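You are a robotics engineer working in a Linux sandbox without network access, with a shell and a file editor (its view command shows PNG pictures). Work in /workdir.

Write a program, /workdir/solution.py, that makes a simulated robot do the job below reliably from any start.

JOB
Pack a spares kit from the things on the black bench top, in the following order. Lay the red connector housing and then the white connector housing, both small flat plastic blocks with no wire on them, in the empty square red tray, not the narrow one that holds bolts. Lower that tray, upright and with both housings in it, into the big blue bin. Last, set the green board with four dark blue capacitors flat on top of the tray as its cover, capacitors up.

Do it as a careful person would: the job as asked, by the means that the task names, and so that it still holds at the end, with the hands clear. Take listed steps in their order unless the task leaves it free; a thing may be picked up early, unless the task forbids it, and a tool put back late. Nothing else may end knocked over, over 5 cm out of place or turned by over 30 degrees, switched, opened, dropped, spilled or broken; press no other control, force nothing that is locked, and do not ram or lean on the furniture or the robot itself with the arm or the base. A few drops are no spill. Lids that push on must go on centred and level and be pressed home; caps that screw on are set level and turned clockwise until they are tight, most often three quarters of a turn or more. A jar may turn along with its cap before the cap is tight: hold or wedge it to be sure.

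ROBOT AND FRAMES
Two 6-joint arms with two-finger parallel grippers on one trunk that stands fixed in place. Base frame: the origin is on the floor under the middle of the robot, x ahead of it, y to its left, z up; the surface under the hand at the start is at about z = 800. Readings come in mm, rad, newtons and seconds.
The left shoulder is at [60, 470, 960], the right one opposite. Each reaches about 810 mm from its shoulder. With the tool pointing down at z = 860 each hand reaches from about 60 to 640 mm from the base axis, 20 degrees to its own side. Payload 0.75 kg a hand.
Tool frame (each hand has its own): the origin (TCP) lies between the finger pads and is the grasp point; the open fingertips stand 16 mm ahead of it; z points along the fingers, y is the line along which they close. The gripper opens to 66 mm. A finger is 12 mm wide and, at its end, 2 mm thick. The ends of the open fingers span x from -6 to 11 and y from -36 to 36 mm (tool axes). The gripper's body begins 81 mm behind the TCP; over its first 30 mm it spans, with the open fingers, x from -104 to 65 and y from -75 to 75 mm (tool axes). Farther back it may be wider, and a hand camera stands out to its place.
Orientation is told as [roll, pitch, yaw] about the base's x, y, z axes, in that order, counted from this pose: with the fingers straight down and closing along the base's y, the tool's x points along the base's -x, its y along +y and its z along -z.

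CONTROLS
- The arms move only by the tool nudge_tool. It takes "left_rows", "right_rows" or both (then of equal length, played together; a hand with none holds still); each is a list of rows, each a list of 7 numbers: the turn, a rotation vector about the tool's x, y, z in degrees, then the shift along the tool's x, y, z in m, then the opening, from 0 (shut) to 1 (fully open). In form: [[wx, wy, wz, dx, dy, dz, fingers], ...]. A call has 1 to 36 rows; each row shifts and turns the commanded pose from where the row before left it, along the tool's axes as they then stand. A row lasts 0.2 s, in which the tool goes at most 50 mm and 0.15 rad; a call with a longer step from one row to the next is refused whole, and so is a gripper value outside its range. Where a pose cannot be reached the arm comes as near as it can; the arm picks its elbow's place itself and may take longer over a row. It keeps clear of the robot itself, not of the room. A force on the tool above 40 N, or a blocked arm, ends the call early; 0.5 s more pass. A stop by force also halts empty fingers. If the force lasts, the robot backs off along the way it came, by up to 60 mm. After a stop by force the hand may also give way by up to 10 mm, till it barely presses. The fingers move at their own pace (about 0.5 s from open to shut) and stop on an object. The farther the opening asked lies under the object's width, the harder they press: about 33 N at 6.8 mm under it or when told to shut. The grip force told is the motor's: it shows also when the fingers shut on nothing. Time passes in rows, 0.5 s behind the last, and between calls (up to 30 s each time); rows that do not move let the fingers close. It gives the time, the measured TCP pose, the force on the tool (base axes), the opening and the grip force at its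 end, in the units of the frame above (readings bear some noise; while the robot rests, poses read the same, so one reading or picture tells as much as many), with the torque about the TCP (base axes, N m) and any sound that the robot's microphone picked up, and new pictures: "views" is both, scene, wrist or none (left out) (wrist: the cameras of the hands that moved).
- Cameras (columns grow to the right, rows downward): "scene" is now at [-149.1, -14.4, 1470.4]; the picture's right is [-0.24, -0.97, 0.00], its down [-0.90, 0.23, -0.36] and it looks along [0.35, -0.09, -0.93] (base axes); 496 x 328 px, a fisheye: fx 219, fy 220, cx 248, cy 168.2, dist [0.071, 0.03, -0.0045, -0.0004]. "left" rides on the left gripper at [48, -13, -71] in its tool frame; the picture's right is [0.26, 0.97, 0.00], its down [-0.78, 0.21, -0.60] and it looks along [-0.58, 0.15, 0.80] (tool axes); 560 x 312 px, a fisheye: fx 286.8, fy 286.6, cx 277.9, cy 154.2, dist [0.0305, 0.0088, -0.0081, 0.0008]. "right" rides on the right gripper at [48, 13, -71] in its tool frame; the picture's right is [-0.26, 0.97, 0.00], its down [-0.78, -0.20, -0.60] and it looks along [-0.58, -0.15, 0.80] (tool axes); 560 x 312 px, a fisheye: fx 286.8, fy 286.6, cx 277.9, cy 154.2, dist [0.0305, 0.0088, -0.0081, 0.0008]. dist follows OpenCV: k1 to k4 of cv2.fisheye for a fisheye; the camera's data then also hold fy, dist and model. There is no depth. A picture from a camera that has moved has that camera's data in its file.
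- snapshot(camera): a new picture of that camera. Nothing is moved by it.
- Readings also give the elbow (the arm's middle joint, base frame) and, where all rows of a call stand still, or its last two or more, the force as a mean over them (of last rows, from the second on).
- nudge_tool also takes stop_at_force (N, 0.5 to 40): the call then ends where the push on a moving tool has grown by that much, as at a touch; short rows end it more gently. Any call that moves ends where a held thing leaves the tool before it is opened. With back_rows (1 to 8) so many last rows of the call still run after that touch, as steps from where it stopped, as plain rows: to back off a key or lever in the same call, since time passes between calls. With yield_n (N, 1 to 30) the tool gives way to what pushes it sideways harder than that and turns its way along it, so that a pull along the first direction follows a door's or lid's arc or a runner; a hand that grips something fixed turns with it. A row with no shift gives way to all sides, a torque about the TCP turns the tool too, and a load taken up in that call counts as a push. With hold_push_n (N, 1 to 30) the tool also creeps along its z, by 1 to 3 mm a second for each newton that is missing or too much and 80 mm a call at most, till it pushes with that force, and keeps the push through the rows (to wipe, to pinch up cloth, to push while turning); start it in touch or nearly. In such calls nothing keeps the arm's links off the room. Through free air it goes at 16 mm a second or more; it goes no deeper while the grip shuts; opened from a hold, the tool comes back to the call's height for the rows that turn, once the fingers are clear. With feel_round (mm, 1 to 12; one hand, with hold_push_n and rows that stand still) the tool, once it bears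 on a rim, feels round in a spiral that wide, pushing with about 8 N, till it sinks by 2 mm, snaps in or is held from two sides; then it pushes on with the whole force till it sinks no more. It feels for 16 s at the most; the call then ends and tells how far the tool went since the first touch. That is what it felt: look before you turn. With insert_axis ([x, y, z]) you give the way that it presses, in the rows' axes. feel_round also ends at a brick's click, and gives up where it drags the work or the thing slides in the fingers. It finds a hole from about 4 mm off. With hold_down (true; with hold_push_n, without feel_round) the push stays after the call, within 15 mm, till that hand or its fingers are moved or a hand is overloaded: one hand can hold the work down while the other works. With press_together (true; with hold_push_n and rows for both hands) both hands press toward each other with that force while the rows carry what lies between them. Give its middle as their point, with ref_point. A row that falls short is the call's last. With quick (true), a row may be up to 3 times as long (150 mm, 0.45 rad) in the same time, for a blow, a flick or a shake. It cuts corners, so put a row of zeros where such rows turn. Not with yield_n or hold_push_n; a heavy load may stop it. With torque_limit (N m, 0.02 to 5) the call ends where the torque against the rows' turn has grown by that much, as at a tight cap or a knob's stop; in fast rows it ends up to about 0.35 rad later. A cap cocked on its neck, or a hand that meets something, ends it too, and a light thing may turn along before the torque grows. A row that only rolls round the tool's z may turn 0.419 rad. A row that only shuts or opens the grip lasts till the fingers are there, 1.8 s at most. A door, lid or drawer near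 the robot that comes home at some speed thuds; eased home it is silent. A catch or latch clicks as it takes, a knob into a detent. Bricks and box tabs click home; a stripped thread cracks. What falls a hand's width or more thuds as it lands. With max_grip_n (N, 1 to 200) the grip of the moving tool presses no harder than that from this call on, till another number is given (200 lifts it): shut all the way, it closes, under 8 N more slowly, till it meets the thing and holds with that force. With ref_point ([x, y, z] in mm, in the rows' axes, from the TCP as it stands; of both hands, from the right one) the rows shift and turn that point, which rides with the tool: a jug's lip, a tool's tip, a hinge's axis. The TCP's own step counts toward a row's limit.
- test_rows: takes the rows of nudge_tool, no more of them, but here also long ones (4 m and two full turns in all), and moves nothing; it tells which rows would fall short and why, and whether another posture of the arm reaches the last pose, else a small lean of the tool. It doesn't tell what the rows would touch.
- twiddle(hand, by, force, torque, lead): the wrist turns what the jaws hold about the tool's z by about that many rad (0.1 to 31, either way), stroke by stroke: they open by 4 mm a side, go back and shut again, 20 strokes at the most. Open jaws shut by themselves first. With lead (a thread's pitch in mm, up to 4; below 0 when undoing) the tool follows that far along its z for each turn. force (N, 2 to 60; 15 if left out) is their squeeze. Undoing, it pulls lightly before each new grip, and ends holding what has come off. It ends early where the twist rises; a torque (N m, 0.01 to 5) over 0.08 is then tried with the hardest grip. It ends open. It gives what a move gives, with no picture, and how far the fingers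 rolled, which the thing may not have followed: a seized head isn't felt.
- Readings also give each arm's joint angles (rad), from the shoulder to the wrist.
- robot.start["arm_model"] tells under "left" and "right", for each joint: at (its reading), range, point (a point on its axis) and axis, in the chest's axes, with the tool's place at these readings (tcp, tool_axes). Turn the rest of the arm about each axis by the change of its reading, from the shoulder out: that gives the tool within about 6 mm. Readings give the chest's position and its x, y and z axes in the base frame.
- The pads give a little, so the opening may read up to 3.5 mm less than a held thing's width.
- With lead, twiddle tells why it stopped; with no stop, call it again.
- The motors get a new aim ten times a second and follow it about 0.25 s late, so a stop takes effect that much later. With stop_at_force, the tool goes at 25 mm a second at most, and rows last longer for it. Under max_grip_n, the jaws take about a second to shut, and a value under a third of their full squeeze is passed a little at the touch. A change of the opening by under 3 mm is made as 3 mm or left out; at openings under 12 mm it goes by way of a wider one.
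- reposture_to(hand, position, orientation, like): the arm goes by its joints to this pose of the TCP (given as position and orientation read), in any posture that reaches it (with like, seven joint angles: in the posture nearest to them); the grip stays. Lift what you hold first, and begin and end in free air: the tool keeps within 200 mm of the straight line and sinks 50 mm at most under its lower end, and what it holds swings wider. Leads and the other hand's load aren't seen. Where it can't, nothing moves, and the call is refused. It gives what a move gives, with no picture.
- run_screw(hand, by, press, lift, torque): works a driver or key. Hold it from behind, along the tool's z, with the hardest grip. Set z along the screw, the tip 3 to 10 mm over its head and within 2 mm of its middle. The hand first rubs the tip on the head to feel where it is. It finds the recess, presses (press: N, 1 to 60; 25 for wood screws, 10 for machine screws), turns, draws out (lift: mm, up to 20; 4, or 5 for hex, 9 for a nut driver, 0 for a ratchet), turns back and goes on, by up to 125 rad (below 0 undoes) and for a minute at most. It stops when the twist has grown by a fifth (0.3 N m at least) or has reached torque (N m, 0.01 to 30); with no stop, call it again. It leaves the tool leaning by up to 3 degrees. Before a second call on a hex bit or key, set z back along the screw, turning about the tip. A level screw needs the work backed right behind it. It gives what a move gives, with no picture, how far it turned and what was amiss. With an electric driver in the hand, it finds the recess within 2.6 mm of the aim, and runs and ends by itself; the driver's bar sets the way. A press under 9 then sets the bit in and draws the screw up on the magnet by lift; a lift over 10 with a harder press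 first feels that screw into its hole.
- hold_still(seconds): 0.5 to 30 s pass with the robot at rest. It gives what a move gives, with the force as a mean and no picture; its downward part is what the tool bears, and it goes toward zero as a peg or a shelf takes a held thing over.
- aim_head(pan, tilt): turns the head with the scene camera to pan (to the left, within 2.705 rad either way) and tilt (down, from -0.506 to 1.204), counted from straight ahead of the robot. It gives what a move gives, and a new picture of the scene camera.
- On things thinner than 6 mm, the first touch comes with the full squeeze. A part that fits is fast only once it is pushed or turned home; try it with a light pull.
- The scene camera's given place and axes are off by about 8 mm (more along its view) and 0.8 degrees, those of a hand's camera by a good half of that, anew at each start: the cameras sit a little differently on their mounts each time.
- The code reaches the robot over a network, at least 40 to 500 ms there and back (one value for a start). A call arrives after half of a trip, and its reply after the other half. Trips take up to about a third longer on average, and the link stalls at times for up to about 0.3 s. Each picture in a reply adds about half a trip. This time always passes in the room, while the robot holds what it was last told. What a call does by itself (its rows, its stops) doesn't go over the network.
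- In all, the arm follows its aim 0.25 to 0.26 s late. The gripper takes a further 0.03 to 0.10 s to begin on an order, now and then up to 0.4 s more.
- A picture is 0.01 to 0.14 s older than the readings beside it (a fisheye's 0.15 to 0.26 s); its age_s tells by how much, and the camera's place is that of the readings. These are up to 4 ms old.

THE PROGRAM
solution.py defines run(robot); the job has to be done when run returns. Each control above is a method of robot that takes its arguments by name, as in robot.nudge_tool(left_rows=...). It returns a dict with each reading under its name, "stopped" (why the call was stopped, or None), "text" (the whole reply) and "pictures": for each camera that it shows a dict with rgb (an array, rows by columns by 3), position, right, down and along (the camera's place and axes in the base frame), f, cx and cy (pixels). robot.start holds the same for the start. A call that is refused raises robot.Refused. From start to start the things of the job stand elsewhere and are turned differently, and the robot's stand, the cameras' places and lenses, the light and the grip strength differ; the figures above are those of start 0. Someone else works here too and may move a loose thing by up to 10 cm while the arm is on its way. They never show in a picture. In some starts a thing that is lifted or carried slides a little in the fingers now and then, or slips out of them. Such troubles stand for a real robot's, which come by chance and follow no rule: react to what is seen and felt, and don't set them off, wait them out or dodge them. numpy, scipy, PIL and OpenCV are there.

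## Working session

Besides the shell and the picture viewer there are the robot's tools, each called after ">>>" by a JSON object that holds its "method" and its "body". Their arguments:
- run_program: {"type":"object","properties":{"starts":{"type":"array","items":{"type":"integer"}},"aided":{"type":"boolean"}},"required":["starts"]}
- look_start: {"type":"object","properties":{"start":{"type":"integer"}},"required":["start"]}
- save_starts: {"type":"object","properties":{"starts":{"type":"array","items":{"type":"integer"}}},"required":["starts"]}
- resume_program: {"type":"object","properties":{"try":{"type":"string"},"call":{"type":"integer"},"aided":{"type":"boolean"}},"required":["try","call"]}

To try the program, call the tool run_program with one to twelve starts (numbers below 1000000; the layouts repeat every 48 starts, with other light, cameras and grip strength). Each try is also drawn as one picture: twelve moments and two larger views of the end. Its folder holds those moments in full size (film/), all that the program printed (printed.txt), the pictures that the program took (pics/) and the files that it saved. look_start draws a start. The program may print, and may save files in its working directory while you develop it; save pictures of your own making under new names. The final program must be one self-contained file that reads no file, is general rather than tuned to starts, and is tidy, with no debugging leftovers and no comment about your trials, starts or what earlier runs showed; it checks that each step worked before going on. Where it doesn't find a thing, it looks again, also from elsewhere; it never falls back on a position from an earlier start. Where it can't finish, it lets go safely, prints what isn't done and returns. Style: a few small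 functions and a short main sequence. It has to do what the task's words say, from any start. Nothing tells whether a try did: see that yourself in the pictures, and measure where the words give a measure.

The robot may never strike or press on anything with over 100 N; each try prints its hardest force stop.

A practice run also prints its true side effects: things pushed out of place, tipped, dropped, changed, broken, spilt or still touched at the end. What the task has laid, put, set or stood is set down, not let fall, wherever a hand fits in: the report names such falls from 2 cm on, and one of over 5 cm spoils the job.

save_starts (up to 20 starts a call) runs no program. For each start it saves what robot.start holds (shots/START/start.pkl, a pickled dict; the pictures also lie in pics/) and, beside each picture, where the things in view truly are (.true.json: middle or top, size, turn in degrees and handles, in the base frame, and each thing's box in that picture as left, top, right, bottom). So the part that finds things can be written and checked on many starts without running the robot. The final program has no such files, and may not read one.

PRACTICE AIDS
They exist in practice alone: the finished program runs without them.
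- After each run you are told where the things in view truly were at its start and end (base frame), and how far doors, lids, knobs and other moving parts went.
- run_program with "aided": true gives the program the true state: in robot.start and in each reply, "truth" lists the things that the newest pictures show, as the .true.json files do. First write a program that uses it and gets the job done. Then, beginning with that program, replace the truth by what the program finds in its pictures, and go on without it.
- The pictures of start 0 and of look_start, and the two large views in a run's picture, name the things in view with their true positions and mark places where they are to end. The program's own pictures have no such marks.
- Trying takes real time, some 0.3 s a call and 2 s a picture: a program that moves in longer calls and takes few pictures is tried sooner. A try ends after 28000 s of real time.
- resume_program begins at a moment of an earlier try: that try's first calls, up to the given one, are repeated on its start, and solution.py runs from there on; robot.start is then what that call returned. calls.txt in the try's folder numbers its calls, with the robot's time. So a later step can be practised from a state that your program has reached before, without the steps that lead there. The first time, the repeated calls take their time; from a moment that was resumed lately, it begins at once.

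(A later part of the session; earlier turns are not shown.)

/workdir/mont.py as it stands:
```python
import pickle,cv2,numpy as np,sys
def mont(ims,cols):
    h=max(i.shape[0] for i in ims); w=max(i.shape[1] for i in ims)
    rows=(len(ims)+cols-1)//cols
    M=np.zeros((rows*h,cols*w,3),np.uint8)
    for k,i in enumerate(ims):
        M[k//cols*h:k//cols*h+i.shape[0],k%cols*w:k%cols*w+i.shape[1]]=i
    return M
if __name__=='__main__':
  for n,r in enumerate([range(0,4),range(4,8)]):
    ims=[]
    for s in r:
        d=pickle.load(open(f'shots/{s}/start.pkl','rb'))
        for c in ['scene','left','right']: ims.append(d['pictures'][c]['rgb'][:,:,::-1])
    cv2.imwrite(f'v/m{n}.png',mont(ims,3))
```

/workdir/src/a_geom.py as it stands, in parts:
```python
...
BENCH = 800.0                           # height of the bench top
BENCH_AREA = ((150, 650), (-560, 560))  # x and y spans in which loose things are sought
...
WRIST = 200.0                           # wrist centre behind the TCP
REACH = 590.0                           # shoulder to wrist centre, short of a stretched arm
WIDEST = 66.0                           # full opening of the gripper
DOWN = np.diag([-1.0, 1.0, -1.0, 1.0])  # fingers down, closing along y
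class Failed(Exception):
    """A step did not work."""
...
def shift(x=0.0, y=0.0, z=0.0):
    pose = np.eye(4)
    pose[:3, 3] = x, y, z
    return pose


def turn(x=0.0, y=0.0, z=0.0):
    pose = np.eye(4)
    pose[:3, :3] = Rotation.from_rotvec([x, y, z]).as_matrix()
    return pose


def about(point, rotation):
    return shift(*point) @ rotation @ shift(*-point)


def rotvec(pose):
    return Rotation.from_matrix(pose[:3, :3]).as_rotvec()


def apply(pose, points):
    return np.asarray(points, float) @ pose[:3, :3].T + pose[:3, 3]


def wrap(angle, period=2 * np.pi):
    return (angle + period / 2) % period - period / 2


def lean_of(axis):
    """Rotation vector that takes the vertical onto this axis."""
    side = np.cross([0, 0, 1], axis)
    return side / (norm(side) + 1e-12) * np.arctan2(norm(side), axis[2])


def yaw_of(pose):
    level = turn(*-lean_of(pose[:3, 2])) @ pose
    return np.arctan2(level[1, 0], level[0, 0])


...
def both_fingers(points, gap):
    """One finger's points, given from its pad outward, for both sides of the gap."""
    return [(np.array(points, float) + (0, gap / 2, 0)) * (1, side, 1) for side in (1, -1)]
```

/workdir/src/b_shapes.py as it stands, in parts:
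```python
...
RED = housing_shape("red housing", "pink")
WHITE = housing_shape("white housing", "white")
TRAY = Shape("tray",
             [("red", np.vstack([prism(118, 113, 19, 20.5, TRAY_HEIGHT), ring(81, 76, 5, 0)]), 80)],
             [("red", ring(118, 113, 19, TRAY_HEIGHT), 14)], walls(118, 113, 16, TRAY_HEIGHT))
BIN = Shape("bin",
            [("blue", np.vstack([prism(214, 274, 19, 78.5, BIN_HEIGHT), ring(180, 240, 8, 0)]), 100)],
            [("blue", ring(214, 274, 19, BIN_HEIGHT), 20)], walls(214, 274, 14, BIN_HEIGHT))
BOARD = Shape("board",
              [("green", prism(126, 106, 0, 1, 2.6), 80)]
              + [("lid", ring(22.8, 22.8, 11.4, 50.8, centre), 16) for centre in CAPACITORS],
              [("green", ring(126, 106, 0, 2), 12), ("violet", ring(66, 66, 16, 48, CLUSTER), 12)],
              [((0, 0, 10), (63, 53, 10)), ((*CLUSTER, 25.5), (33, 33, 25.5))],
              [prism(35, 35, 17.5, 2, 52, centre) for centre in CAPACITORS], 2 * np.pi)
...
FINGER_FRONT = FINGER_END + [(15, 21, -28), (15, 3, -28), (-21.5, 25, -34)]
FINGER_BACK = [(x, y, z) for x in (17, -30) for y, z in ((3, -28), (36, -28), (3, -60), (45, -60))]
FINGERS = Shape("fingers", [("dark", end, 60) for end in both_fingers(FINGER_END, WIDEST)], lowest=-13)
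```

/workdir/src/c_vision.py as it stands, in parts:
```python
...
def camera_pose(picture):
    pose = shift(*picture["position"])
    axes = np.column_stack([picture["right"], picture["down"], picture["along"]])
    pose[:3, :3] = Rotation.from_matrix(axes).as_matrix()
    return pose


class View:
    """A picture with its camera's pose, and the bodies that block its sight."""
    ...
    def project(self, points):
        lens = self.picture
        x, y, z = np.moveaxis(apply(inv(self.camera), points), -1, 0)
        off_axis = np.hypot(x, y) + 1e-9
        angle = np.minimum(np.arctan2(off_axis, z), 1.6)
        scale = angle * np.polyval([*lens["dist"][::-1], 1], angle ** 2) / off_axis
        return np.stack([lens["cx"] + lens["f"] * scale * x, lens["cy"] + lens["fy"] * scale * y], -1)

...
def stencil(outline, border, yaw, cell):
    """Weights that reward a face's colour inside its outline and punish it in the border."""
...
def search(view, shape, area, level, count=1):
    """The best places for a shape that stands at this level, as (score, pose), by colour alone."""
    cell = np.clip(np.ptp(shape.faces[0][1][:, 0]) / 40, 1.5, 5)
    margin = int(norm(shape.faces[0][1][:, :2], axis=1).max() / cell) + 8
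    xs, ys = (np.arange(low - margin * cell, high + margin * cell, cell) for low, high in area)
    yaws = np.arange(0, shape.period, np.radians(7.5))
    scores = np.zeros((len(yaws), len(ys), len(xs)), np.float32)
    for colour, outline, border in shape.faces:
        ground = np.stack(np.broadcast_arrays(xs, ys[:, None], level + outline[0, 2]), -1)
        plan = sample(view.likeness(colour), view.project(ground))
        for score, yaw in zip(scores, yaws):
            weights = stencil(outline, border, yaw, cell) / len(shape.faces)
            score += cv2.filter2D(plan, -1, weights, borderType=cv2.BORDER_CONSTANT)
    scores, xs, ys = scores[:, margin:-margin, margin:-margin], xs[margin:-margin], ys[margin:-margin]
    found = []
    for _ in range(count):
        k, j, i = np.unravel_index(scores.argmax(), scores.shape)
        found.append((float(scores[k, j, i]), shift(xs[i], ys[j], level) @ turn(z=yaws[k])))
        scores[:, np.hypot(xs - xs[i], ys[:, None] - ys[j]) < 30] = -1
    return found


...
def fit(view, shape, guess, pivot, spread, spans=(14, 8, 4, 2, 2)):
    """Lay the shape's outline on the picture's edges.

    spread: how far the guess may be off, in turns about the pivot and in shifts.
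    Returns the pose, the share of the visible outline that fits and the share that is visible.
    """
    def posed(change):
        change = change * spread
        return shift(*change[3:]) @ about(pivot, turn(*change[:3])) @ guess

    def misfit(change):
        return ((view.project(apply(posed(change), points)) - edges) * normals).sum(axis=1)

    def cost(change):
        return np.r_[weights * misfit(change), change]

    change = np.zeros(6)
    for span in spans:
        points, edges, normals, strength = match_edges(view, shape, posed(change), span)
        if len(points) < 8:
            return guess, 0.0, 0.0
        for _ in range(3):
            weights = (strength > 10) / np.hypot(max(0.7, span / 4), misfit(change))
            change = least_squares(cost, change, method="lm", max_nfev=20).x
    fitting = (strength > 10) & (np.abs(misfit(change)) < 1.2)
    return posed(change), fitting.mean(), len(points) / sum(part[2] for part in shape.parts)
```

```bash
cd /workdir; python3 - <<'E'
s=open('src/c_vision.py').read()
s=s.replace("scores = np.zeros((len(yaws)","scores = np.ones((len(yaws)")
s=s.replace("""            weights = stencil(outline, border, yaw, cell) / len(shape.faces)
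            score += cv2.filter2D(plan, -1, weights, borderType=cv2.BORDER_CONSTANT)
""","""            match = cv2.filter2D(plan, -1, stencil(outline, border, yaw, cell), borderType=cv2.BORDER_CONSTANT)
            score *= np.maximum(match, 0) ** (1 / len(shape.faces))
""")
s+='''def locate(view, shape, area, level, pivot, doubt, count=1):
    """Search for a standing shape and fit it. doubt: of the camera's tilt and of its height."""
    spread = np.array([doubt[0], doubt[0], 0.3, 25, 25, doubt[1]])
    best = None, 0.0, 0.0
    for score, place in search(view, shape, area, level, count):
        if score < 0.12:
            break
        size = np.ptp(view.project(apply(place, shape.faces[0][1])), axis=0).max()
        spans = np.maximum(2, np.round(size * np.array([0.1, 0.06, 0.03, 0.015, 0])))
        for quarter in range(1 if shape in (RED, WHITE) else round(shape.period / (np.pi / 2))):
            tried = fit(view, shape, place @ turn(z=quarter * np.pi / 2), pivot, spread, spans)
            best = max(best, tried, key=lambda result: result[1] * min(result[2], 0.4))
    return best


'''
s=s.replace('''        change = change * spread
        return shift(*change[3:]) @ about(pivot, turn(*change[:3])) @ guess
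''','''        tilt_x, tilt_y, yaw, *step = change * spread
        return about(pivot, turn(tilt_x, tilt_y)) @ shift(*step) @ about(guess[:3, 3], turn(z=yaw)) @ guess
''').replace("spread: how far the guess may be off, in turns about the pivot and in shifts.","spread: how far the guess may be off, in tilts about the pivot, in yaw and in shifts.")
open('src/c_vision.py','w').write(s)
E
cat > src/d_arm.py <<'E'
# ---------------------------------------------------------------- the arms

class Arm:
    """One arm. Its poses are true ones: the readings, corrected by what its camera has seen."""

    def __init__(self, robot, side):
        self.robot, self.side = robot, side
        start = robot.start
        self.shoulder = np.add(start["arm_model"][side]["point"][1], start["chest position"])
        self.twist, self.rise = np.eye(4), 0.0
        self.read(start)
        self.command, self.opening = self.reading, WIDEST
        self.mount = inv(self.reading) @ camera_pose(start["pictures"][side])

    def read(self, reply):
        self.reading = shift(*reply[self.side + "_position"]) @ DOWN
        orientation = Rotation.from_euler("xyz", reply[self.side + "_orientation"])
        self.reading[:3, :3] = orientation.as_matrix() @ DOWN[:3, :3]
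        self.gap = reply[self.side + "_finger_gap"]

    @property
    def pose(self):
        return shift(z=self.rise) @ about(self.reading[:3, 3], self.twist) @ self.reading

    def as_read(self, pose):
        return shift(z=-self.rise) @ about(pose[:3, 3], inv(self.twist)) @ pose

    def bearing(self, point):
        return np.arctan2(*(point - self.shoulder)[1::-1])

    def posture(self, pose):
        """The wrist's x and y, the TCP's z, the tool's lean, and its yaw from the arm's bearing."""
        wrist, upright = apply(pose, (0, 0, -WRIST)), pose @ DOWN
        yaw = wrap(yaw_of(upright) - self.bearing(wrist))
        return np.r_[wrist[:2], pose[2, 3], lean_of(upright[:3, 2])[:2], yaw]

    def pose_in(self, posture):
        x, y, z, lean_x, lean_y, yaw = posture
        tool = turn(lean_x, lean_y) @ turn(z=yaw + self.bearing(np.array([x, y, 0]))) @ DOWN
        return shift(*(WRIST * tool[:2, 2] + (x, y)), z) @ tool

    def reaches(self, pose):
        pose = self.as_read(pose)
        stretch = norm(apply(pose, (0, 0, -WRIST)) - self.shoulder)
        return 170 < stretch < REACH and abs(self.posture(pose)[5]) < 2.7

    def play(self, path, **options):
        """Take the commanded pose along the path. Returns the last reply."""
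        rows = []
        for before, after in zip([self.command] + path, path):
            step = inv(before) @ after
            rows.append([*np.degrees(rotvec(step)), *(step[:3, 3] / 1000), self.opening / WIDEST])
        for first in range(0, len(rows), 36):
            reply = self.robot.nudge_tool(**{self.side + "_rows": np.array(rows[first:first + 36]).tolist()},
                                          **options)
            self.read(reply)
            if reply["stopped"] or "out of reach" in reply["text"]:
                self.command = self.reading
                raise Failed(f"the {self.side} arm stopped short: {reply['stopped'] or 'out of reach'}")
        self.command = path[-1]
        return reply

    def glide(self, command, pace=1.0):
        """Move the commanded pose smoothly, by way of postures that stay in reach."""
        start, end = self.posture(self.command), self.posture(command)
        for count in itertools.count(1):
            shares = (1 - np.cos(np.linspace(0, np.pi, count + 1))) / 2
            path = [self.pose_in(start + (end - start) * share) for share in shares]
            steps = [inv(before) @ after for before, after in zip(path, path[1:])]
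            if all(norm(step[:3, 3]) < 48 * pace and norm(rotvec(step)) < 0.145 for step in steps):
                return self.play(path[1:])

    def go(self, pose, pace=1.0):
        self.glide(self.as_read(pose), pace)

    def nudge(self, pose, pace=0.3):
        """Add what still lacks to the command, so keeping its lead over the joints' friction."""
        now = self.pose
        lacking = turn(*rotvec(pose @ inv(now)))
        self.glide(shift(*(pose - now)[:3, 3]) @ about(self.command[:3, 3], lacking) @ self.command, pace)

    def settle(self, pose, within=1.0, tries=7):
        for _ in range(tries):
            error = inv(self.pose) @ pose
            if norm(error[:3, 3]) < within and norm(rotvec(error)) < 0.01 * within:
                break
            self.nudge(pose)

    def grip(self, opening):
        self.opening = opening
        self.play([self.command] * 2)

    def view(self):
        picture = self.play([self.command], views="wrist")["pictures"][self.side]
        fingers = both_fingers(FINGER_FRONT, self.gap) + both_fingers(FINGER_BACK, self.gap)
        return View(picture, self.pose @ self.mount, [apply(self.pose, body) for body in fingers])

    def level(self, seen, level):
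        """Correct the readings so that a thing seen standing at this level does so. Returns its pose."""
        upright = turn(*-lean_of(seen[:3, 2]))
        seen = about(self.pose[:3, 3], upright) @ seen
        self.twist, self.rise = upright @ self.twist, self.rise + level - seen[2, 3]
        return shift(z=level - seen[2, 3]) @ seen

    def park(self):
        self.go(shift(*(self.shoulder * (0, 0.85, 0) + (250, 0, 1050))) @ DOWN)

    def calibrate_mount(self):
        """Find where the camera truly sits, from the open fingers against the room's bright wall."""
        for pitch in (1.1, 1.25, 0.95):
            self.go(shift(380, 0.64 * self.shoulder[1], 1150) @ turn(y=-pitch) @ DOWN)
            view = View(self.view().picture, self.mount)
            fingers, fitting, _ = fit(view, FINGERS, np.eye(4), self.mount[:3, 3],
                                      np.array([0.006, 0.006, 0.006, 6, 6, 8]), (25, 18, 10, 5, 3, 2))
            if fitting > 0.8:
                self.mount = inv(fingers) @ self.mount
                return
        raise Failed(f"the {self.side} camera does not make out its fingers")


E
cat > t_wrist.py <<'E'
import pickle,json,time
exec(''.join(open('src/'+f).read() for f in('a_geom.py','b_shapes.py','c_vision.py','d_arm.py')))
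np.set_printoptions(suppress=True,precision=1,linewidth=170)
TN={'red connector tray':TRAY,'blue rework bin':BIN,'capacitor board':BOARD}
class Rb:
    def nudge_tool(s,**k):return s.r
for s in (1,4,10,19):
  L=pickle.load(open(f'runs/005_start{s}/log.pkl','rb'));rb=Rb();rb.start=L[0][2]
  A={h:Arm(rb,h) for h in('left','right')};m0={h:A[h].mount for h in A}
  for tag,c,r in L:
    if 'out of reach' in r['text'] and s!=4:break
    if tag=='wall' and r[c[0]+'_finger_gap']>60:
        rb.r=r;a=A[c[0]];t0=time.time();a.calibrate_mount();print(s,c[0],a.mount[:3,3]-[48,13*(1 if c[0]=='right' else -1),-71.3],np.degrees(rotvec(a.mount@inv(m0[c[0]]))),'%.1fs'%(time.time()-t0))
    if tag=='head':
        p=r['pictures']['scene'];v=View(p,camera_pose(p))
        for t in r['truth']:
            if t['name'] in TN and 'centre' in t:
                sh=TN[t['name']];P,f,vis=locate(v,sh,BENCH_AREA,BENCH,v.camera[:3,3],(.002,2),2)
                print('  scene',sh.name,'%.2f %.2f'%(f,vis),P[:2,3]-t['centre'][:2],'%.0f'%np.degrees(wrap(yaw_of(P)-np.radians(t['yaw']),sh.period)))
    if tag in TN and s in (1,4):
        t=[t for t in r['truth'] if t['name']==tag and 'centre' in t][0];sh=TN[tag]
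        rb.r=r;a=A[c[0]];v=a.view();x,y=t['centre'][:2];t0=time.time()
        P,f,vis=locate(v,sh,((x-130,x+130),(y-130,y+130)),BENCH,a.pose[:3,3],(.04,4))
        P=a.level(P,BENCH)
        print('  ',c[0][0],sh.name,'%.2f %.2f'%(f,vis),P[:2,3]-t['centre'][:2],'%.1f'%np.degrees(wrap(yaw_of(P)-np.radians(t['yaw']),sh.period)),np.degrees(rotvec(a.twist)),'%.1f'%a.rise,'%.1fs'%(time.time()-t0))
E
python3 t_wrist.py
```

```text
1 left [-4.5  2.   3. ] [-0.4 -0.2  0.3] 0.1s
1 right [-0.2 -2.5  7.9] [ 0.3  0.4 -0.4] 0.1s
  scene tray 0.97 1.00 [-6.  12.7] -1
  scene bin 0.99 1.00 [-15.6   5.7] 1
  scene board 0.81 0.69 [-3.5 18.7] -1
   l board 0.92 0.68 [-1.2  1.9] -4.8 [-2.9  1.5  0. ] 1.2 0.6s
   l board 0.93 0.65 [0.8 0.6] -4.4 [-2.8  1.7  0. ] 1.6 0.5s
   l board 0.93 0.83 [ 3.4 -0.8] -4.7 [-2.5  1.6  0. ] 1.4 0.5s
   l board 0.93 0.48 [ 3.1 -1.3] -4.2 [-3.1  2.1  0. ] 1.0 0.6s
   l board 0.94 0.90 [ 5.8 -0.6] -4.8 [-2.5  1.8  0. ] 1.3 0.5s
   l board 0.96 0.77 [7.4 1.8] -4.3 [-2.4  1.9  0. ] 1.1 0.5s
   l board 0.96 0.78 [5.2 4.7] -4.6 [-2.1  2.1  0. ] 1.9 0.5s
   l tray 1.00 0.71 [-1.4 -0.7] -3.2 [-3.1  2.1  0. ] -0.5 0.2s
   l tray 1.00 0.84 [-0.5 -1.6] -3.3 [-2.9  2.   0. ] -1.1 0.2s
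   l tray 1.00 0.68 [ 0.7 -2.8] -3.9 [-2.9  1.9  0. ] -0.6 0.2s
   l tray 1.00 0.64 [ 0.2 -2.5] -4.0 [-2.8  2.2  0. ] -1.1 0.2s
   l tray 1.00 0.91 [ 2.  -2.4] -3.6 [-2.8  2.5  0. ] -0.3 0.2s
   l tray 1.00 0.80 [ 3.  -0.8] -3.0 [-2.8  2.5  0. ] -0.6 0.2s
   l tray 1.00 0.94 [2.5 0.3] -3.3 [-2.8  2.3  0. ] -0.2 0.2s
   r tray 1.00 0.65 [ 0.6 -0.5] -2.3 [ 1.5 -1.5  0. ] 3.9 0.2s
   r tray 1.00 0.47 [ 2.9 -1.4] -2.4 [ 1.4 -1.4  0. ] 3.3 0.1s
   r tray 1.00 0.59 [ 4.2 -2.8] -2.7 [ 1.6 -1.3 -0. ] 3.2 0.2s
   r tray 1.00 0.45 [ 4.3 -2.5] -2.9 [ 1.6 -1.2 -0. ] 3.1 0.2s
   r tray 1.00 0.69 [ 3.2 -4.4] -2.8 [ 1.8 -0.7 -0. ] 4.0 0.2s
   r tray 1.00 0.80 [ 2.8 -4.9] -2.4 [ 1.3 -1.2 -0. ] 5.6 0.2s
   r tray 1.00 0.51 [ 0.8 -4. ] -1.9 [ 0.9 -1.2  0. ] 6.2 0.2s
4 left [ 0.8 -5.3 -4.1] [-0.  -0.1  0. ] 0.1s
4 right [ 1.6 -5.5 -9.8] [-0.  -0.1  0.3] 0.1s
  scene tray 1.00 1.00 [-2.4 14.9] -0
  scene bin 1.00 1.00 [ 3.2 13.9] 1
  scene board 0.70 0.68 [ 1.3 14.6] -1
   l board 0.97 0.75 [-1.7 -2.9] 3.6 [ 2.4 -1.7  0. ] 0.8 0.6s
   l board 0.93 0.81 [ 0.9 -1.7] 3.6 [ 2.5 -2.   0. ] 0.2 0.5s
   l board 0.97 0.81 [1.7 1.6] 3.9 [ 2.5 -2.   0. ] 0.1 0.5s
   l board 0.97 0.55 [2.7 2.2] 3.6 [ 2.9 -2.5  0. ] -0.7 0.6s
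   l board 0.95 0.73 [0.2 3.6] 3.8 [ 2.3 -2.2  0. ] -0.1 0.6s
   l board 0.96 0.78 [-1.6  4.8] 3.4 [ 2.5 -2.5  0. ] -0.1 0.6s
   l board 0.96 0.74 [-4.3  4.5] 3.3 [ 2.8 -2.1 -0. ] -0.4 0.6s
   l tray 1.00 0.81 [-0.3  0.3] 2.9 [ 2.3 -3.   0. ] -2.2 0.2s
   l tray 1.00 0.72 [0.5 0.2] 3.0 [ 2.  -2.8  0. ] -3.6 0.2s
   l tray 1.00 0.79 [0.7 2.3] 3.0 [ 2.1 -2.5  0. ] -2.6 0.2s
   l tray 1.00 0.57 [1.2 3.1] 2.9 [ 2.4 -2.9  0. ] -3.4 0.1s
   l tray 1.00 0.72 [0.4 3.9] 3.2 [ 1.8 -2.8  0. ] -2.6 0.2s
   l tray 1.00 0.90 [-1.2  5. ] 3.0 [ 2. -3.  0.] -2.8 0.1s
   l tray 1.00 0.80 [-1.2  5. ] 2.8 [ 2.3 -3.3  0. ] -2.3 0.2s
   r tray 1.00 0.93 [-2.2  1. ] 2.7 [1.  1.1 0. ] -0.6 0.2s
   r tray 1.00 0.76 [-2.2  2.8] 2.6 [ 0.9  1.1 -0. ] -1.3 0.2s
   r tray 1.00 0.80 [-1.4  4. ] 2.8 [ 0.6  1.3 -0. ] -0.6 0.2s
   r tray 1.00 0.61 [-0.8  4.1] 2.8 [ 0.9  1.5 -0. ] -2.3 0.2s
   r tray 1.00 0.72 [0.4 3.6] 2.7 [ 0.3  1.5 -0. ] -0.7 0.2s
   r tray 1.00 0.97 [1.  2.1] 2.6 [ 0.5  1.6 -0. ] -1.7 0.2s
   r tray 1.00 0.81 [1.1 0.7] 2.5 [ 0.8  1.8 -0. ] -1.2 0.2s
   r bin 1.00 0.61 [-5.1 -2. ] 3.3 [1.3 1.  0. ] -0.5 0.2s
   r bin 1.00 0.60 [-3.  1.] 3.1 [1.3 0.7 0. ] -0.8 0.2s
   r bin 1.00 0.53 [0.1 4.6] 3.2 [1.2 1.2 0. ] -0.9 0.2s
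   r bin 1.00 0.53 [0.2 3.8] 2.8 [1.7 1.5 0. ] -2.2 0.2s
   r bin 1.00 0.57 [3.8 5.7] 3.3 [ 1.   1.5 -0. ] -0.5 0.2s
   r bin 1.00 0.63 [4.8 2.8] 3.0 [ 0.9  1.7 -0. ] -0.7 0.2s
   r bin 1.00 0.60 [ 4.1 -1. ] 2.9 [1.1 1.5 0. ] 0.4 0.2s
10 left [-1.6  1.6  5.2] [-0.4  0.1 -0. ] 0.1s
10 right [-2.5  0.9  3.9] [ 0.1 -0.2 -0.2] 0.1s
  scene tray 1.00 1.00 [-8.5 -0.7] 1
  scene bin 0.99 1.00 [-1.9 -2.3] 1
  scene board 0.61 0.60 [-5.5 -0.2] 1
19 left [-0.4 -2.4  2.3] [-0.2 -0.1  0.2] 0.1s
19 right [-3.1 -0.5 -0.3] [ 0.1 -0.  -0.2] 0.1s
  scene tray 1.00 1.00 [ 8.7 13.5] -0
  scene bin 1.00 1.00 [ 8.3 13. ] -1
  scene board 0.75 0.70 [14.2 18.2] 0
```

```bash
cd /workdir; cat > dbg.py <<'E'

# ---- development harness
import pickle, traceback
np.set_printoptions(suppress=True, precision=1, linewidth=170)
LOG = []
NOTES = []
def note(*a):
    NOTES.append('%3d %s' % (len(LOG) - 1, ' '.join(str(x) for x in a)))
class Logged:
    def __init__(s, robot):
        s.robot = robot; s.start = robot.start; s.Refused = robot.Refused; LOG.append(('start', {}, robot.start))
    def __getattr__(s, name):
        def call(**k):
            r = getattr(s.robot, name)(**k); LOG.append((name, k, r)); return r
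        return call
def truth(name, near=None):
    for n, k, r in LOG[::-1]:
        T = [t for t in r.get('truth', []) if t['name'] == name and 'centre' in t]
        if T:
            return min(T, key=lambda t: 0 if near is None else norm(np.subtract(t['centre'][:2], near[:2])))
_run = run
def run(robot):
    try:
        _run(Logged(robot))
    except Exception:
        note(traceback.format_exc()); print(traceback.format_exc()[-600:])
    finally:
        pickle.dump(LOG, open('log.pkl', 'wb')); open('notes.txt', 'w').write('\n'.join(NOTES) + '\n')
E
cat > ex3.py <<'E'
def look(arm, shape, guess, level=BENCH, doubt=(.03, 4)):
    x, y = guess[:2, 3]
    P, f, vis = locate(arm.view(), shape, ((x - 130, x + 130), (y - 130, y + 130)), level, arm.pose[:3, 3], doubt)
    if f > .6: P = arm.level(P, level)
    note('look', arm.side, shape.name, '%.2f %.2f' % (f, vis), P[:3, 3], '%.1f' % np.degrees(yaw_of(P)), np.degrees(rotvec(arm.twist)), '%.1f' % arm.rise)
    return P
def settle(arm, P, within=1.0):
    o = []
    for _ in range(7):
        e = (P - arm.pose)[:3, 3]; r = norm(rotvec(inv(arm.pose) @ P)); o.append('%s/%.1f' % (e, np.degrees(r)))
        if norm(e) < within and r < .01 * within: break
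        arm.nudge(P)
    note('settle', *o)
def aimed(eye, target):
    z = np.subtract(target, eye); z = z / norm(z); return z
def tr(n):
    t = truth(n); return t['centre'], t['yaw'], t.get('tilt')
def run(robot):
    L, R = Arm(robot, 'left'), Arm(robot, 'right')
    for a in (L, R): a.calibrate_mount(); a.park()
    p = robot.aim_head(pan=0, tilt=.85)['pictures']['scene']; v = View(p, camera_pose(p))
    W = {s: locate(v, s, BENCH_AREA, BENCH, v.camera[:3, 3], (.002, 2), 2)[0] for s in THINGS}
    T = W[TRAY]; az = R.bearing(T[:3, 3])
    R.go(shift(*T[:3, 3]) @ turn(z=az) @ shift(-50, 0, 170) @ DOWN); T = look(R, TRAY, T, doubt=(.06, 5))
    k = min(range(4), key=lambda k: abs(wrap(yaw_of(T) + k * np.pi / 2 - az + .8)))
    for lean, depth in ((0, 9), (0, 16), (10, 12), (20, 12)):
        def G(T):
            kk = min(range(4), key=lambda k: abs(wrap(yaw_of(T) + k * np.pi / 2 - az + .8)))
            half = 56.5 if kk % 2 == 0 else 59
            return T @ turn(z=kk * np.pi / 2) @ shift(0, -(half - 7), 22) @ turn(x=np.radians(lean)) @ shift(z=TIP - depth) @ DOWN
        R.opening = WIDEST
        R.go(shift(z=50) @ G(T)); T = look(R, TRAY, T); g = G(T)
        w = shift(*g[:3, 3]) @ turn(z=yaw_of(g @ DOWN) + np.pi) @ shift(-190, -30, 90) @ turn(y=-.5) @ DOWN
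        if L.reaches(w): L.go(w)
        else:
            w = shift(*g[:3, 3]) @ turn(z=-1.4) @ shift(-230, 0, 90) @ turn(y=-.5) @ DOWN; L.go(w)
        R.opening = 34; R.nudge(shift(z=22) @ g); settle(R, shift(z=20) @ g); R.nudge(g); settle(R, g)
        note('before', tr('red connector tray')); R.grip(0); R.view(); note('shut', R.gap, tr('red connector tray'))
        R.nudge(shift(z=45) @ R.pose); R.view(); L.view(); note('lean', lean, 'depth', depth, 'gap', R.gap, tr('red connector tray'))
        R.nudge(shift(z=8) @ g); R.nudge(g); R.grip(34); R.nudge(shift(z=60) @ g); R.grip(WIDEST); T = look(R, TRAY, T); note('after', tr('red connector tray'))
    R.go(shift(z=150) @ R.pose @ shift(0, 0, 0)); R.park()
    B = W[BOARD]; az = L.bearing(B[:3, 3])
    L.go(shift(*B[:3, 3]) @ turn(z=az) @ shift(-50, 0, 170) @ DOWN); B = look(L, BOARD, B, doubt=(.06, 5))
    for off, depth in ((0, 25), (1.57, 25)):
        def G(B):
            kk = min(range(4), key=lambda k: abs(wrap(yaw_of(B) + k * np.pi / 2 - az - off)))
            return B @ shift(*CLUSTER, 51 - depth + TIP) @ turn(z=kk * np.pi / 2) @ DOWN
        L.go(shift(z=60) @ G(B)); B = look(L, BOARD, B); settle(L, shift(z=40) @ G(B), 2); B = look(L, BOARD, B); g = G(B)
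        w = shift(*g[:3, 3]) @ turn(z=1.1) @ shift(-260, 0, 60) @ turn(y=-.6) @ DOWN
        if R.reaches(w): R.go(w)
        settle(L, shift(z=30) @ g); L.nudge(g); settle(L, g)
        note('before', tr('capacitor board')); L.grip(0); L.view(); note('shut', L.gap, tr('capacitor board'))
        L.nudge(shift(z=45) @ L.pose); L.view(); R.view(); note('up gap', L.gap, tr('capacitor board'), L.pose[:3, 3], g[:3, 3], LOG[-1][2]['left_force'])
        L.nudge(shift(z=8) @ g); L.nudge(g); L.grip(WIDEST); L.nudge(shift(z=60) @ g); B = look(L, BOARD, B); note('after', tr('capacitor board'))
    R.park()
    H = W[RED]; az = L.bearing(H[:3, 3])
    def G(H):
        kk = min(range(2), key=lambda k: abs(wrap(yaw_of(H) + k * np.pi - az)))
        return H @ turn(z=kk * np.pi) @ shift(z=TIP + 2) @ DOWN
    L.go(shift(z=120) @ G(H)); H = look(L, RED, H, doubt=(.01, 2)); L.go(shift(z=50) @ G(H)); H = look(L, RED, H, doubt=(.01, 2)); g = G(H)
    L.opening = 34; settle(L, shift(z=18) @ g); L.nudge(g); settle(L, g); L.view()
    L.grip(0); note('shut', L.gap, truth('connector housing', g[:3, 3])); L.nudge(shift(z=45) @ g); L.view(); note('up', L.gap, truth('connector housing', g[:3, 3]), L.pose[:3, 3])
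    L.nudge(shift(z=8) @ g); L.nudge(g); L.grip(24)
    r = robot.nudge_tool(left_rows=[[0, 0, 0, 0, 0, .005, L.opening / 66]] * 6, stop_at_force=8); L.read(r); note(r['text'], L.pose[:3, 3])
    for i in range(3):
        r = robot.nudge_tool(left_rows=[[0, 0, 0, 0, 0, -.015 * (i > 0), L.opening / 66]]); L.read(r); note(L.pose[:3, 3], r['left_force'])
E
cat src/[a-d]_*.py ex3.py dbg.py > solution.py
```

```text
(no output)
```

>>> {"method": "run_program", "body": {"starts": [4], "aided": true}}

```text
start 4: the program ran to its end; ended at 129 s after 116 calls; force stops 0; side effects: none; picture: runs/006_start4/film.png
truly, at the start (base frame, mm): connector housing middle [305.0, 60.0, 804.0], turned -30.0 degrees; red connector tray top [411.0, -32.0, 803.0], turned -57.0 degrees; connector housing middle [313.0, 109.0, 804.0], turned -58.0 degrees; red connector tray middle [411.0, -32.0, 811.0], turned -57.0 degrees; blue rework bin middle [339.0, -272.0, 840.0], turned 91.0 degrees; capacitor board middle [437.0, 153.0, 825.0], turned -13.0 degrees; brass nut middle [540.0, 280.0, 807.0], turned -80.0 degrees; hex bolt middle [545.0, 295.0, 808.0], turned -109.0 degrees; hex bolt middle [560.0, 275.0, 808.0], turned -74.0 degrees; driver bit middle [694.0, -114.0, 818.0], slid to 0.0 (shut 0.0, open 3.0); red bolt tray middle [569.0, 288.0, 811.0], turned -91.0 degrees; brass nut middle [569.0, 303.0, 807.0], turned 172.0 degrees; hex bolt middle [580.0, 296.0, 808.0], turned 155.0 degrees; current knob middle [787.0, -196.0, 960.0], turned to 0.0 degrees (shut -135.0, open 135.0); hex bolt middle [595.0, 285.0, 808.0], turned 149.0 degrees
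truly, at the end (base frame, mm): connector housing middle [305.0, 60.0, 804.0], turned -30.0 degrees; red connector tray top [439.0, -47.0, 803.0], turned -56.0 degrees; connector housing middle [313.0, 109.0, 804.0], turned -58.0 degrees; red connector tray middle [439.0, -47.0, 811.0], turned -56.0 degrees; blue rework bin middle [339.0, -272.0, 840.0], turned 91.0 degrees; capacitor board middle [437.0, 153.0, 825.0], turned -13.0 degrees; sleeved lead connector middle [612.0, 139.0, 803.0], turned 162.0 degrees; spade terminal middle [608.0, 212.0, 803.0], turned 134.0 degrees; red bolt tray middle [569.0, 288.0, 811.0], turned -91.0 degrees; hex bolt middle [580.0, 296.0, 808.0], turned 155.0 degrees; red lead middle [689.0, 146.0, 817.0]; sleeved lead middle [697.0, 119.0, 814.0]; driver bit middle [694.0, -114.0, 818.0], slid to 0.0 (shut 0.0, open 3.0); screw dish middle [687.0, -36.0, 810.0], turned -90.0 degrees; left pallet stop middle [709.0, 317.0, 800.0], turned to -0.0 degrees (shut 0.0, open 175.0); current twisted wires middle [820.0, -178.0, 1015.0]
truly, parts that move: driver bit slides from 0 (shut) to 3 (open) mm: 0 at the start, 0 to 0 on the way, 0 at the end; current knob turns from -135 (shut) to 135 (open) degrees: 0 at the start, 0 to 0 on the way, 0 at the end; bare chassis fan rotor turns from 0 (shut) to 360 (open) degrees: -0 at the start, -0 to -0 on the way, -0 at the end; bare chassis breaker toggle turns from -25 (shut) to 25 (open) degrees: -25 at the start, -25 to -25 on the way, -25 at the end; right pallet stop turns from 0 (shut) to 175 (open) degrees: -0 at the start, -0 to -0 on the way, -0 at the end; left pallet stop turns from 0 (shut) to 175 (open) degrees: -0 at the start, -0 to -0 on the way, -0 at the end; driver direction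 switch turns from 0 (shut) to 90 (open) degrees: 0 at the start, 0 to 0 on the way, 0 at the end; fan rotor turns from 0 (shut) to 360 (open) degrees: -0 at the start, -0 to -0 on the way, -0 at the end
ged(robot))
    ~~~~^^^^^^^^^^^^^^^
  File "solution.py", line 479, in run
    R.go(shift(z=150) @ R.pose @ shift(0, 0, 0)); R.park()
    ~~~~^^^^^^^^^^^^^^^^^^^^^^^^^^^^^^^^^^^^^^^^
  File "solution.py", line 392, in go
    self.glide(self.as_read(pose), pace)
    ~~~~~~~~~~^^^^^^^^^^^^^^^^^^^^^^^^^^
  File "solution.py", line 389, in glide
    return self.play(path[1:])
           ~~~~~~~~~^^^^^^^^^^
  File "solution.py", line 377, in play
    raise Failed(f"the {self.side} arm stopped short: {reply['stopped'] or 'out of reach'}")
<run_path>.Failed: the right arm stopped short: out of reach
```

```bash
cd /workdir; cat > show.py <<'E'
import pickle,sys,cv2,numpy as np
from mont import mont
run=sys.argv[1];L=pickle.load(open(f'runs/{run}/log.pkl','rb'))
ims=[];f=float(sys.argv[3]) if len(sys.argv)>3 else 1
for i in eval(sys.argv[2]):
    for n,p in L[i][2].get('pictures',{}).items():
        im=cv2.resize(p['rgb'][:,:,::-1],None,fx=f,fy=f,interpolation=cv2.INTER_CUBIC if f>1 else cv2.INTER_AREA).copy();cv2.putText(im,f'{i} {n}',(4,14),0,.5,(0,255,255),1);ims.append(im)
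cv2.imwrite('v/a.png',mont(ims,int(sys.argv[4]) if len(sys.argv)>4 else 3))
E
head -32 runs/006_start4/notes.txt | cut -c1-250
```

```text
  9 look right tray 1.00 1.00 [409.5 -27.8 800. ] 125.6 [0.7 1.6 0. ] -1.9
 11 look right tray 1.00 0.44 [409.1 -31.6 800. ] 125.7 [0.9 1.9 0. ] -1.2
 17 settle [-3.  -2.2 -6.1]/0.9 [-0.   0.6  1.2]/0.3 [0.3 0.4 1.4]/0.2 [2.3 0.  1.1]/0.6 [ 0.2 -0.4 -0.9]/0.3
 19 settle [-1.7 -0.9 -3.5]/0.6 [-0.5 -0.1  0.5]/0.4
 19 before ([411.0, -32.0, 811.0], -57.0, 0)
 21 shut 4.7 ([413.0, -35.0, 811.0], -57.0, 0)
 24 lean 0 depth 9 gap 2.2 ([410.0, -39.0, 823.0], -58.0, 16)
 30 look right tray 1.00 0.49 [416.8 -35.4 800. ] 126.3 [0.8 1.4 0. ] -0.7
 30 after ([418.0, -37.0, 811.0], -57.0, 0)
 32 look right tray 1.00 0.45 [416.7 -36.1 800. ] 126.3 [ 0.5  1.5 -0. ] -0.4
 41 settle [ -2.6  -3.5 -10.3]/0.9 [0.7 0.9 1.3]/0.4 [0.8 2.7 3.6]/0.5 [-1.1  0.5 -0.2]/0.1 [-1.  -0.3 -0.5]/0.1 [-0.9 -0.4 -0.4]/0.1 [0.1 0.5 2.6]/0.2
 49 settle [-0.5 -1.8 -8.6]/0.6 [-0.2 -1.4 -0.9]/0.6 [1.9 0.3 3. ]/0.3 [0.8 1.3 3. ]/0.6 [0.1 1.8 2.8]/0.4 [-0.6  1.1  2.6]/0.2 [ 0.1 -0.4  1.5]/0.2
 49 before ([418.0, -37.0, 811.0], -57.0, 0)
 51 shut 5.9 ([420.0, -41.0, 812.0], -57.0, 1)
 54 lean 0 depth 16 gap 1.9 ([418.0, -45.0, 827.0], -57.0, 20)
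 60 look right tray 1.00 0.49 [425.6 -43.4 800. ] 127.3 [0.8 1.1 0. ] -0.3
 60 after ([426.0, -45.0, 811.0], -56.0, 0)
 62 look right tray 1.00 0.47 [424.7 -44.6 800. ] 127.3 [0.8 1.6 0. ] 0.0
 71 settle [-0.8 -1.  -3.3]/0.4 [-0.3  0.2  3.1]/0.1 [-0.2  0.3  3. ]/0.2 [0.7 1.1 2.1]/0.5 [0.  1.1 0.5]/0.5 [-0.8  0.  -2.1]/0.2 [-1.2 -0.4 -2.4]/0.4
 79 settle [ -1.9  -1.7 -15.3]/1.3 [ 0.9 -0.2 -1.6]/0.3 [ 0.6 -0.3  0.7]/0.3 [-0.4 -1.2  0.6]/0.3 [-0.2 -0.9  1. ]/0.1 [-0.3 -0.2  1.4]/0.2 [-0.2  0.   1.5]/0.1
 79 before ([426.0, -45.0, 811.0], -56.0, 0)
 81 shut 3.4 ([428.0, -48.0, 811.0], -56.0, 0)
 84 lean 10 depth 12 gap 1.9 ([425.0, -51.0, 828.0], -56.0, 10)
 90 look right tray 1.00 0.51 [434.3 -45.4 800. ] 127.4 [1.  1.5 0. ] -0.1
 90 after ([436.0, -47.0, 811.0], -56.0, 0)
 92 look right tray 1.00 0.53 [433.8 -46.9 800. ] 127.2 [ 0.7  1.9 -0. ] 0.6
100 settle [-2.8 -1.7 -4.7]/0.7 [0.1 0.1 1.1]/0.4 [0.3 1.3 5.1]/0.4 [1.2 2.2 6.8]/0.7 [2.1 1.8 6.2]/0.7 [0.8 0.1 1.4]/0.5 [ 0.3 -0.3  0.3]/0.4
104 settle [ -2.6  -2.8 -12.4]/1.5 [-0.7 -1.3 -6.7]/1.4 [1.3 0.8 0.6]/0.3 [ 0.1 -0.1  0.8]/0.4
104 before ([436.0, -47.0, 811.0], -56.0, 0)
106 shut 1.9 ([436.0, -47.0, 811.0], -56.0, 0)
109 lean 20 depth 12 gap 1.9 ([432.0, -51.0, 832.0], -56.0, 3)
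115 look right tray 1.00 0.54 [437.7 -46.5 800. ] 126.8 [1.1 1.6 0. ] 0.3
```

```bash
cd /workdir; python3 show.py 006_start4 "[11,23,24,106,108,109]" 1.1 3
```

```text
(no output)
```

View /workdir/v/a.png

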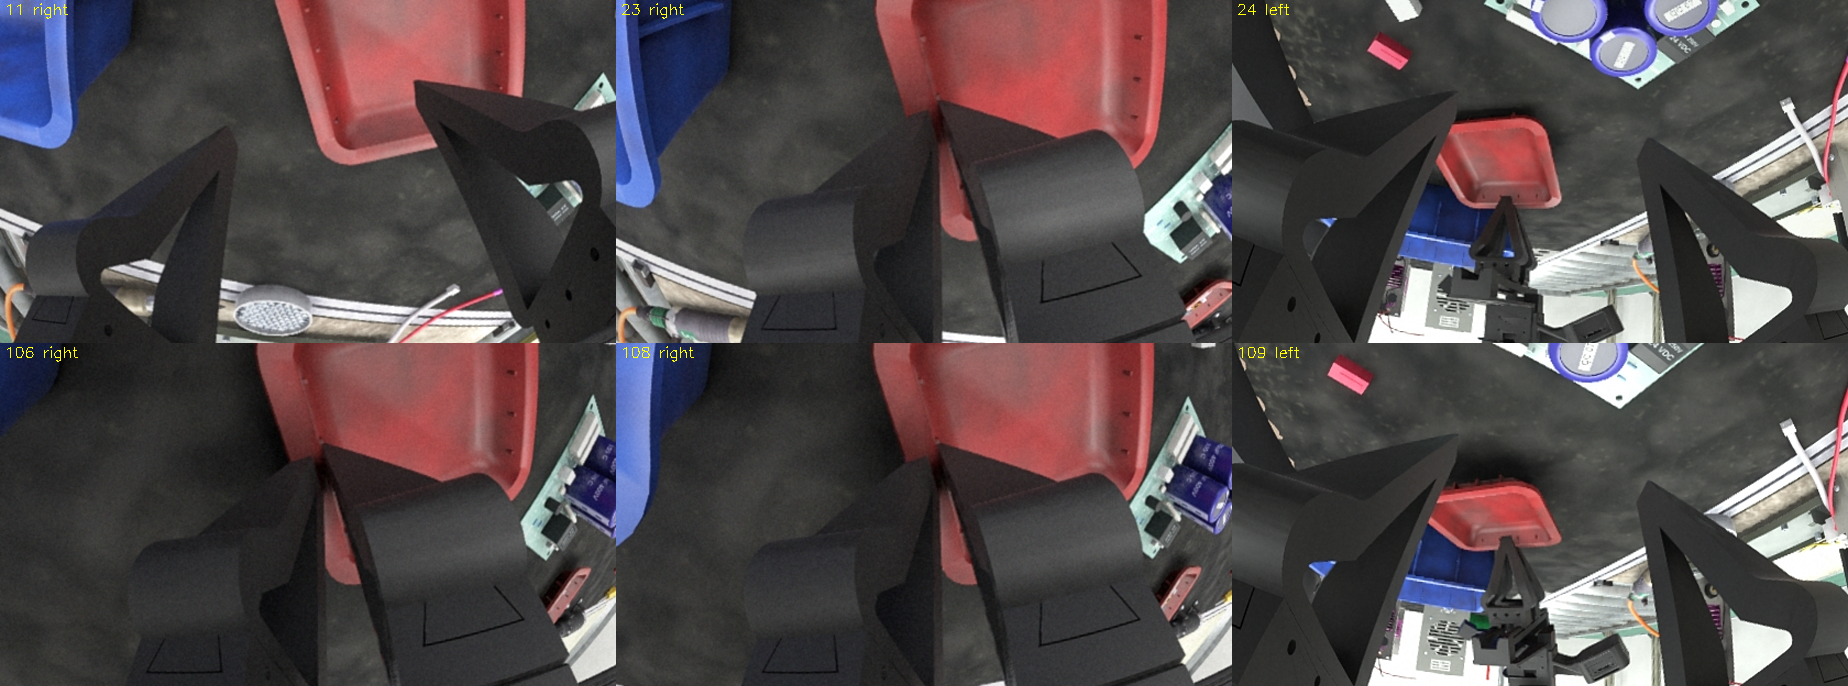

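```bash
cd /workdir; python3 - <<'E'
s=open('src/d_arm.py').read()
a=s.index('    def nudge(');b=s.index('    def settle(')
s=s[:a]+'''    def nudge(self, pose, pace=0.3, keep=0.65):
        """Go to a near pose, keeping part of the command's lead over the joints' friction."""
        aim = self.as_read(pose)
        lead = keep * (self.command - self.reading)[:3, 3]
        lead_turn = keep * rotvec(self.command @ inv(self.reading))
        self.glide(shift(*lead) @ about(aim[:3, 3], turn(*lead_turn)) @ aim, pace)

    def reset(self, pose):
        """Go by the joints to a pose in free air; the commanded pose is then known exactly."""
        aim = self.as_read(pose)
        orientation = Rotation.from_matrix((aim @ DOWN)[:3, :3]).as_euler("xyz")
        self.read(self.robot.reposture_to(hand=self.side, position=aim[:3, 3].tolist(),
                                          orientation=orientation.tolist(), like=self.joints))
        self.command = aim

'''+s[b:]
s=s.replace('''        self.gap = reply[self.side + "_finger_gap"]
''','''        self.gap, self.joints = reply[self.side + "_finger_gap"], list(reply[self.side + "_joint angles"])
''')
open('src/d_arm.py','w').write(s)
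s=open('ex3.py').read()
a=s.index("    T = W[TRAY]; az");b=s.index("    B = W[BOARD]")
s=s[:a]+'''    for a in (L, R):
        a.reset(shift(z=10) @ a.pose); note('reset', (a.command - a.reading)[:3, 3], LOG[-1][2]['t'], LOG[-2][2]['t'], [l for l in LOG[-1][2]['text'].split('\\n') if not l.startswith(('left_', 'right_', 'chest'))])
    L.go(shift(330, 130, 1080) @ turn(z=-1.57) @ turn(y=-1.1) @ DOWN)
    for yaw, op in ((0, 66), (0, 0), (1.57, 0)):
        R.opening = op; R.go(shift(330, -130, 1040) @ turn(z=yaw) @ DOWN); R.view(); L.view()
    R.opening = 66; L.park()
    for keep in (0., .65):
        for x, y, yaw in ((420, -30, 0), (300, -50, 1.5), (330, 0, -.5)):
            P = shift(x, y, 900) @ turn(z=yaw) @ DOWN; R.go(shift(z=50) @ P); R.view()
            for Q in (shift(3, 4, 20) @ P, P):
                o = []
                for i in range(5): R.nudge(Q, keep=keep); o.append(str((Q - R.pose)[:3, 3]))
                note('keep', keep, *o)
    R.park()
'''+s[b:]
open('ex3.py','w').write(s)
E
cat src/[a-d]_*.py ex3.py dbg.py > solution.py
```

```text
(no output)
```

>>> {"method": "run_program", "body": {"starts": [4], "aided": true}}

```text
start 4: the program ran to its end; ended at 197 s after 150 calls; force stops 0; side effects: none; picture: runs/007_start4/film.png
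truly, at the start (base frame, mm): connector housing middle [305.0, 60.0, 804.0], turned -30.0 degrees; red connector tray top [411.0, -32.0, 803.0], turned -57.0 degrees; connector housing middle [313.0, 109.0, 804.0], turned -58.0 degrees; red connector tray middle [411.0, -32.0, 811.0], turned -57.0 degrees; blue rework bin middle [339.0, -272.0, 840.0], turned 91.0 degrees; capacitor board middle [437.0, 153.0, 825.0], turned -13.0 degrees; brass nut middle [540.0, 280.0, 807.0], turned -80.0 degrees; hex bolt middle [545.0, 295.0, 808.0], turned -109.0 degrees; hex bolt middle [560.0, 275.0, 808.0], turned -74.0 degrees; driver bit middle [694.0, -114.0, 818.0], slid to 0.0 (shut 0.0, open 3.0); red bolt tray middle [569.0, 288.0, 811.0], turned -91.0 degrees; brass nut middle [569.0, 303.0, 807.0], turned 172.0 degrees; hex bolt middle [580.0, 296.0, 808.0], turned 155.0 degrees; current knob middle [787.0, -196.0, 960.0], turned to 0.0 degrees (shut -135.0, open 135.0); hex bolt middle [595.0, 285.0, 808.0], turned 149.0 degrees
truly, at the end (base frame, mm): connector housing middle [305.0, 60.0, 804.0], turned -30.0 degrees; red connector tray top [411.0, -32.0, 803.0], turned -57.0 degrees; connector housing middle [313.0, 109.0, 804.0], turned -58.0 degrees; red connector tray middle [411.0, -32.0, 811.0], turned -57.0 degrees; blue rework bin middle [339.0, -272.0, 840.0], turned 91.0 degrees; capacitor board middle [439.0, 154.0, 825.0], turned -13.0 degrees; red bolt tray middle [569.0, 288.0, 811.0], turned -91.0 degrees; spade terminal middle [608.0, 212.0, 803.0], turned 134.0 degrees; sleeved lead connector middle [612.0, 139.0, 803.0], turned 162.0 degrees; red lead middle [689.0, 146.0, 817.0]; sleeved lead middle [697.0, 119.0, 814.0]; left pallet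 stop middle [709.0, 317.0, 800.0], turned to -0.0 degrees (shut 0.0, open 175.0); spare black air screwdriver middle [634.0, 426.0, 821.0], turned 0.0 degrees; screw dish middle [687.0, -36.0, 810.0], turned -90.0 degrees; driver bit middle [694.0, -114.0, 818.0], slid to 0.0 (shut 0.0, open 3.0); welder chassis middle [808.0, -12.0, 910.0], turned -86.0 degrees
truly, parts that move: driver bit slides from 0 (shut) to 3 (open) mm: 0 at the start, 0 to 0 on the way, 0 at the end; current knob turns from -135 (shut) to 135 (open) degrees: 0 at the start, 0 to 0 on the way, 0 at the end; bare chassis fan rotor turns from 0 (shut) to 360 (open) degrees: -0 at the start, -0 to -0 on the way, -0 at the end; bare chassis breaker toggle turns from -25 (shut) to 25 (open) degrees: -25 at the start, -25 to -25 on the way, -25 at the end; left pallet stop turns from 0 (shut) to 175 (open) degrees: -0 at the start, -0 to -0 on the way, -0 at the end; breaker toggle turns from -25 (shut) to 25 (open) degrees: -25 at the start, -25 to -25 on the way, -25 at the end
le "solution.py", line 496, in run
    L.nudge(shift(z=8) @ g); L.nudge(g); L.grip(WIDEST); L.nudge(shift(z=60) @ g); B = look(L, BOARD, B); note('after', tr('capacitor board'))
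                                                                                       ~~~~^^^^^^^^^^^^^
  File "solution.py", line 452, in look
    note('look', arm.side, shape.name, '%.2f %.2f' % (f, vis), P[:3, 3], '%.1f' % np.degrees(yaw_of(P)), np.degrees(rotvec(arm.twist)), '%.1f' % arm.rise)
                                                               ~^^^^^^^
TypeError: 'NoneType' object is not subscriptable
```

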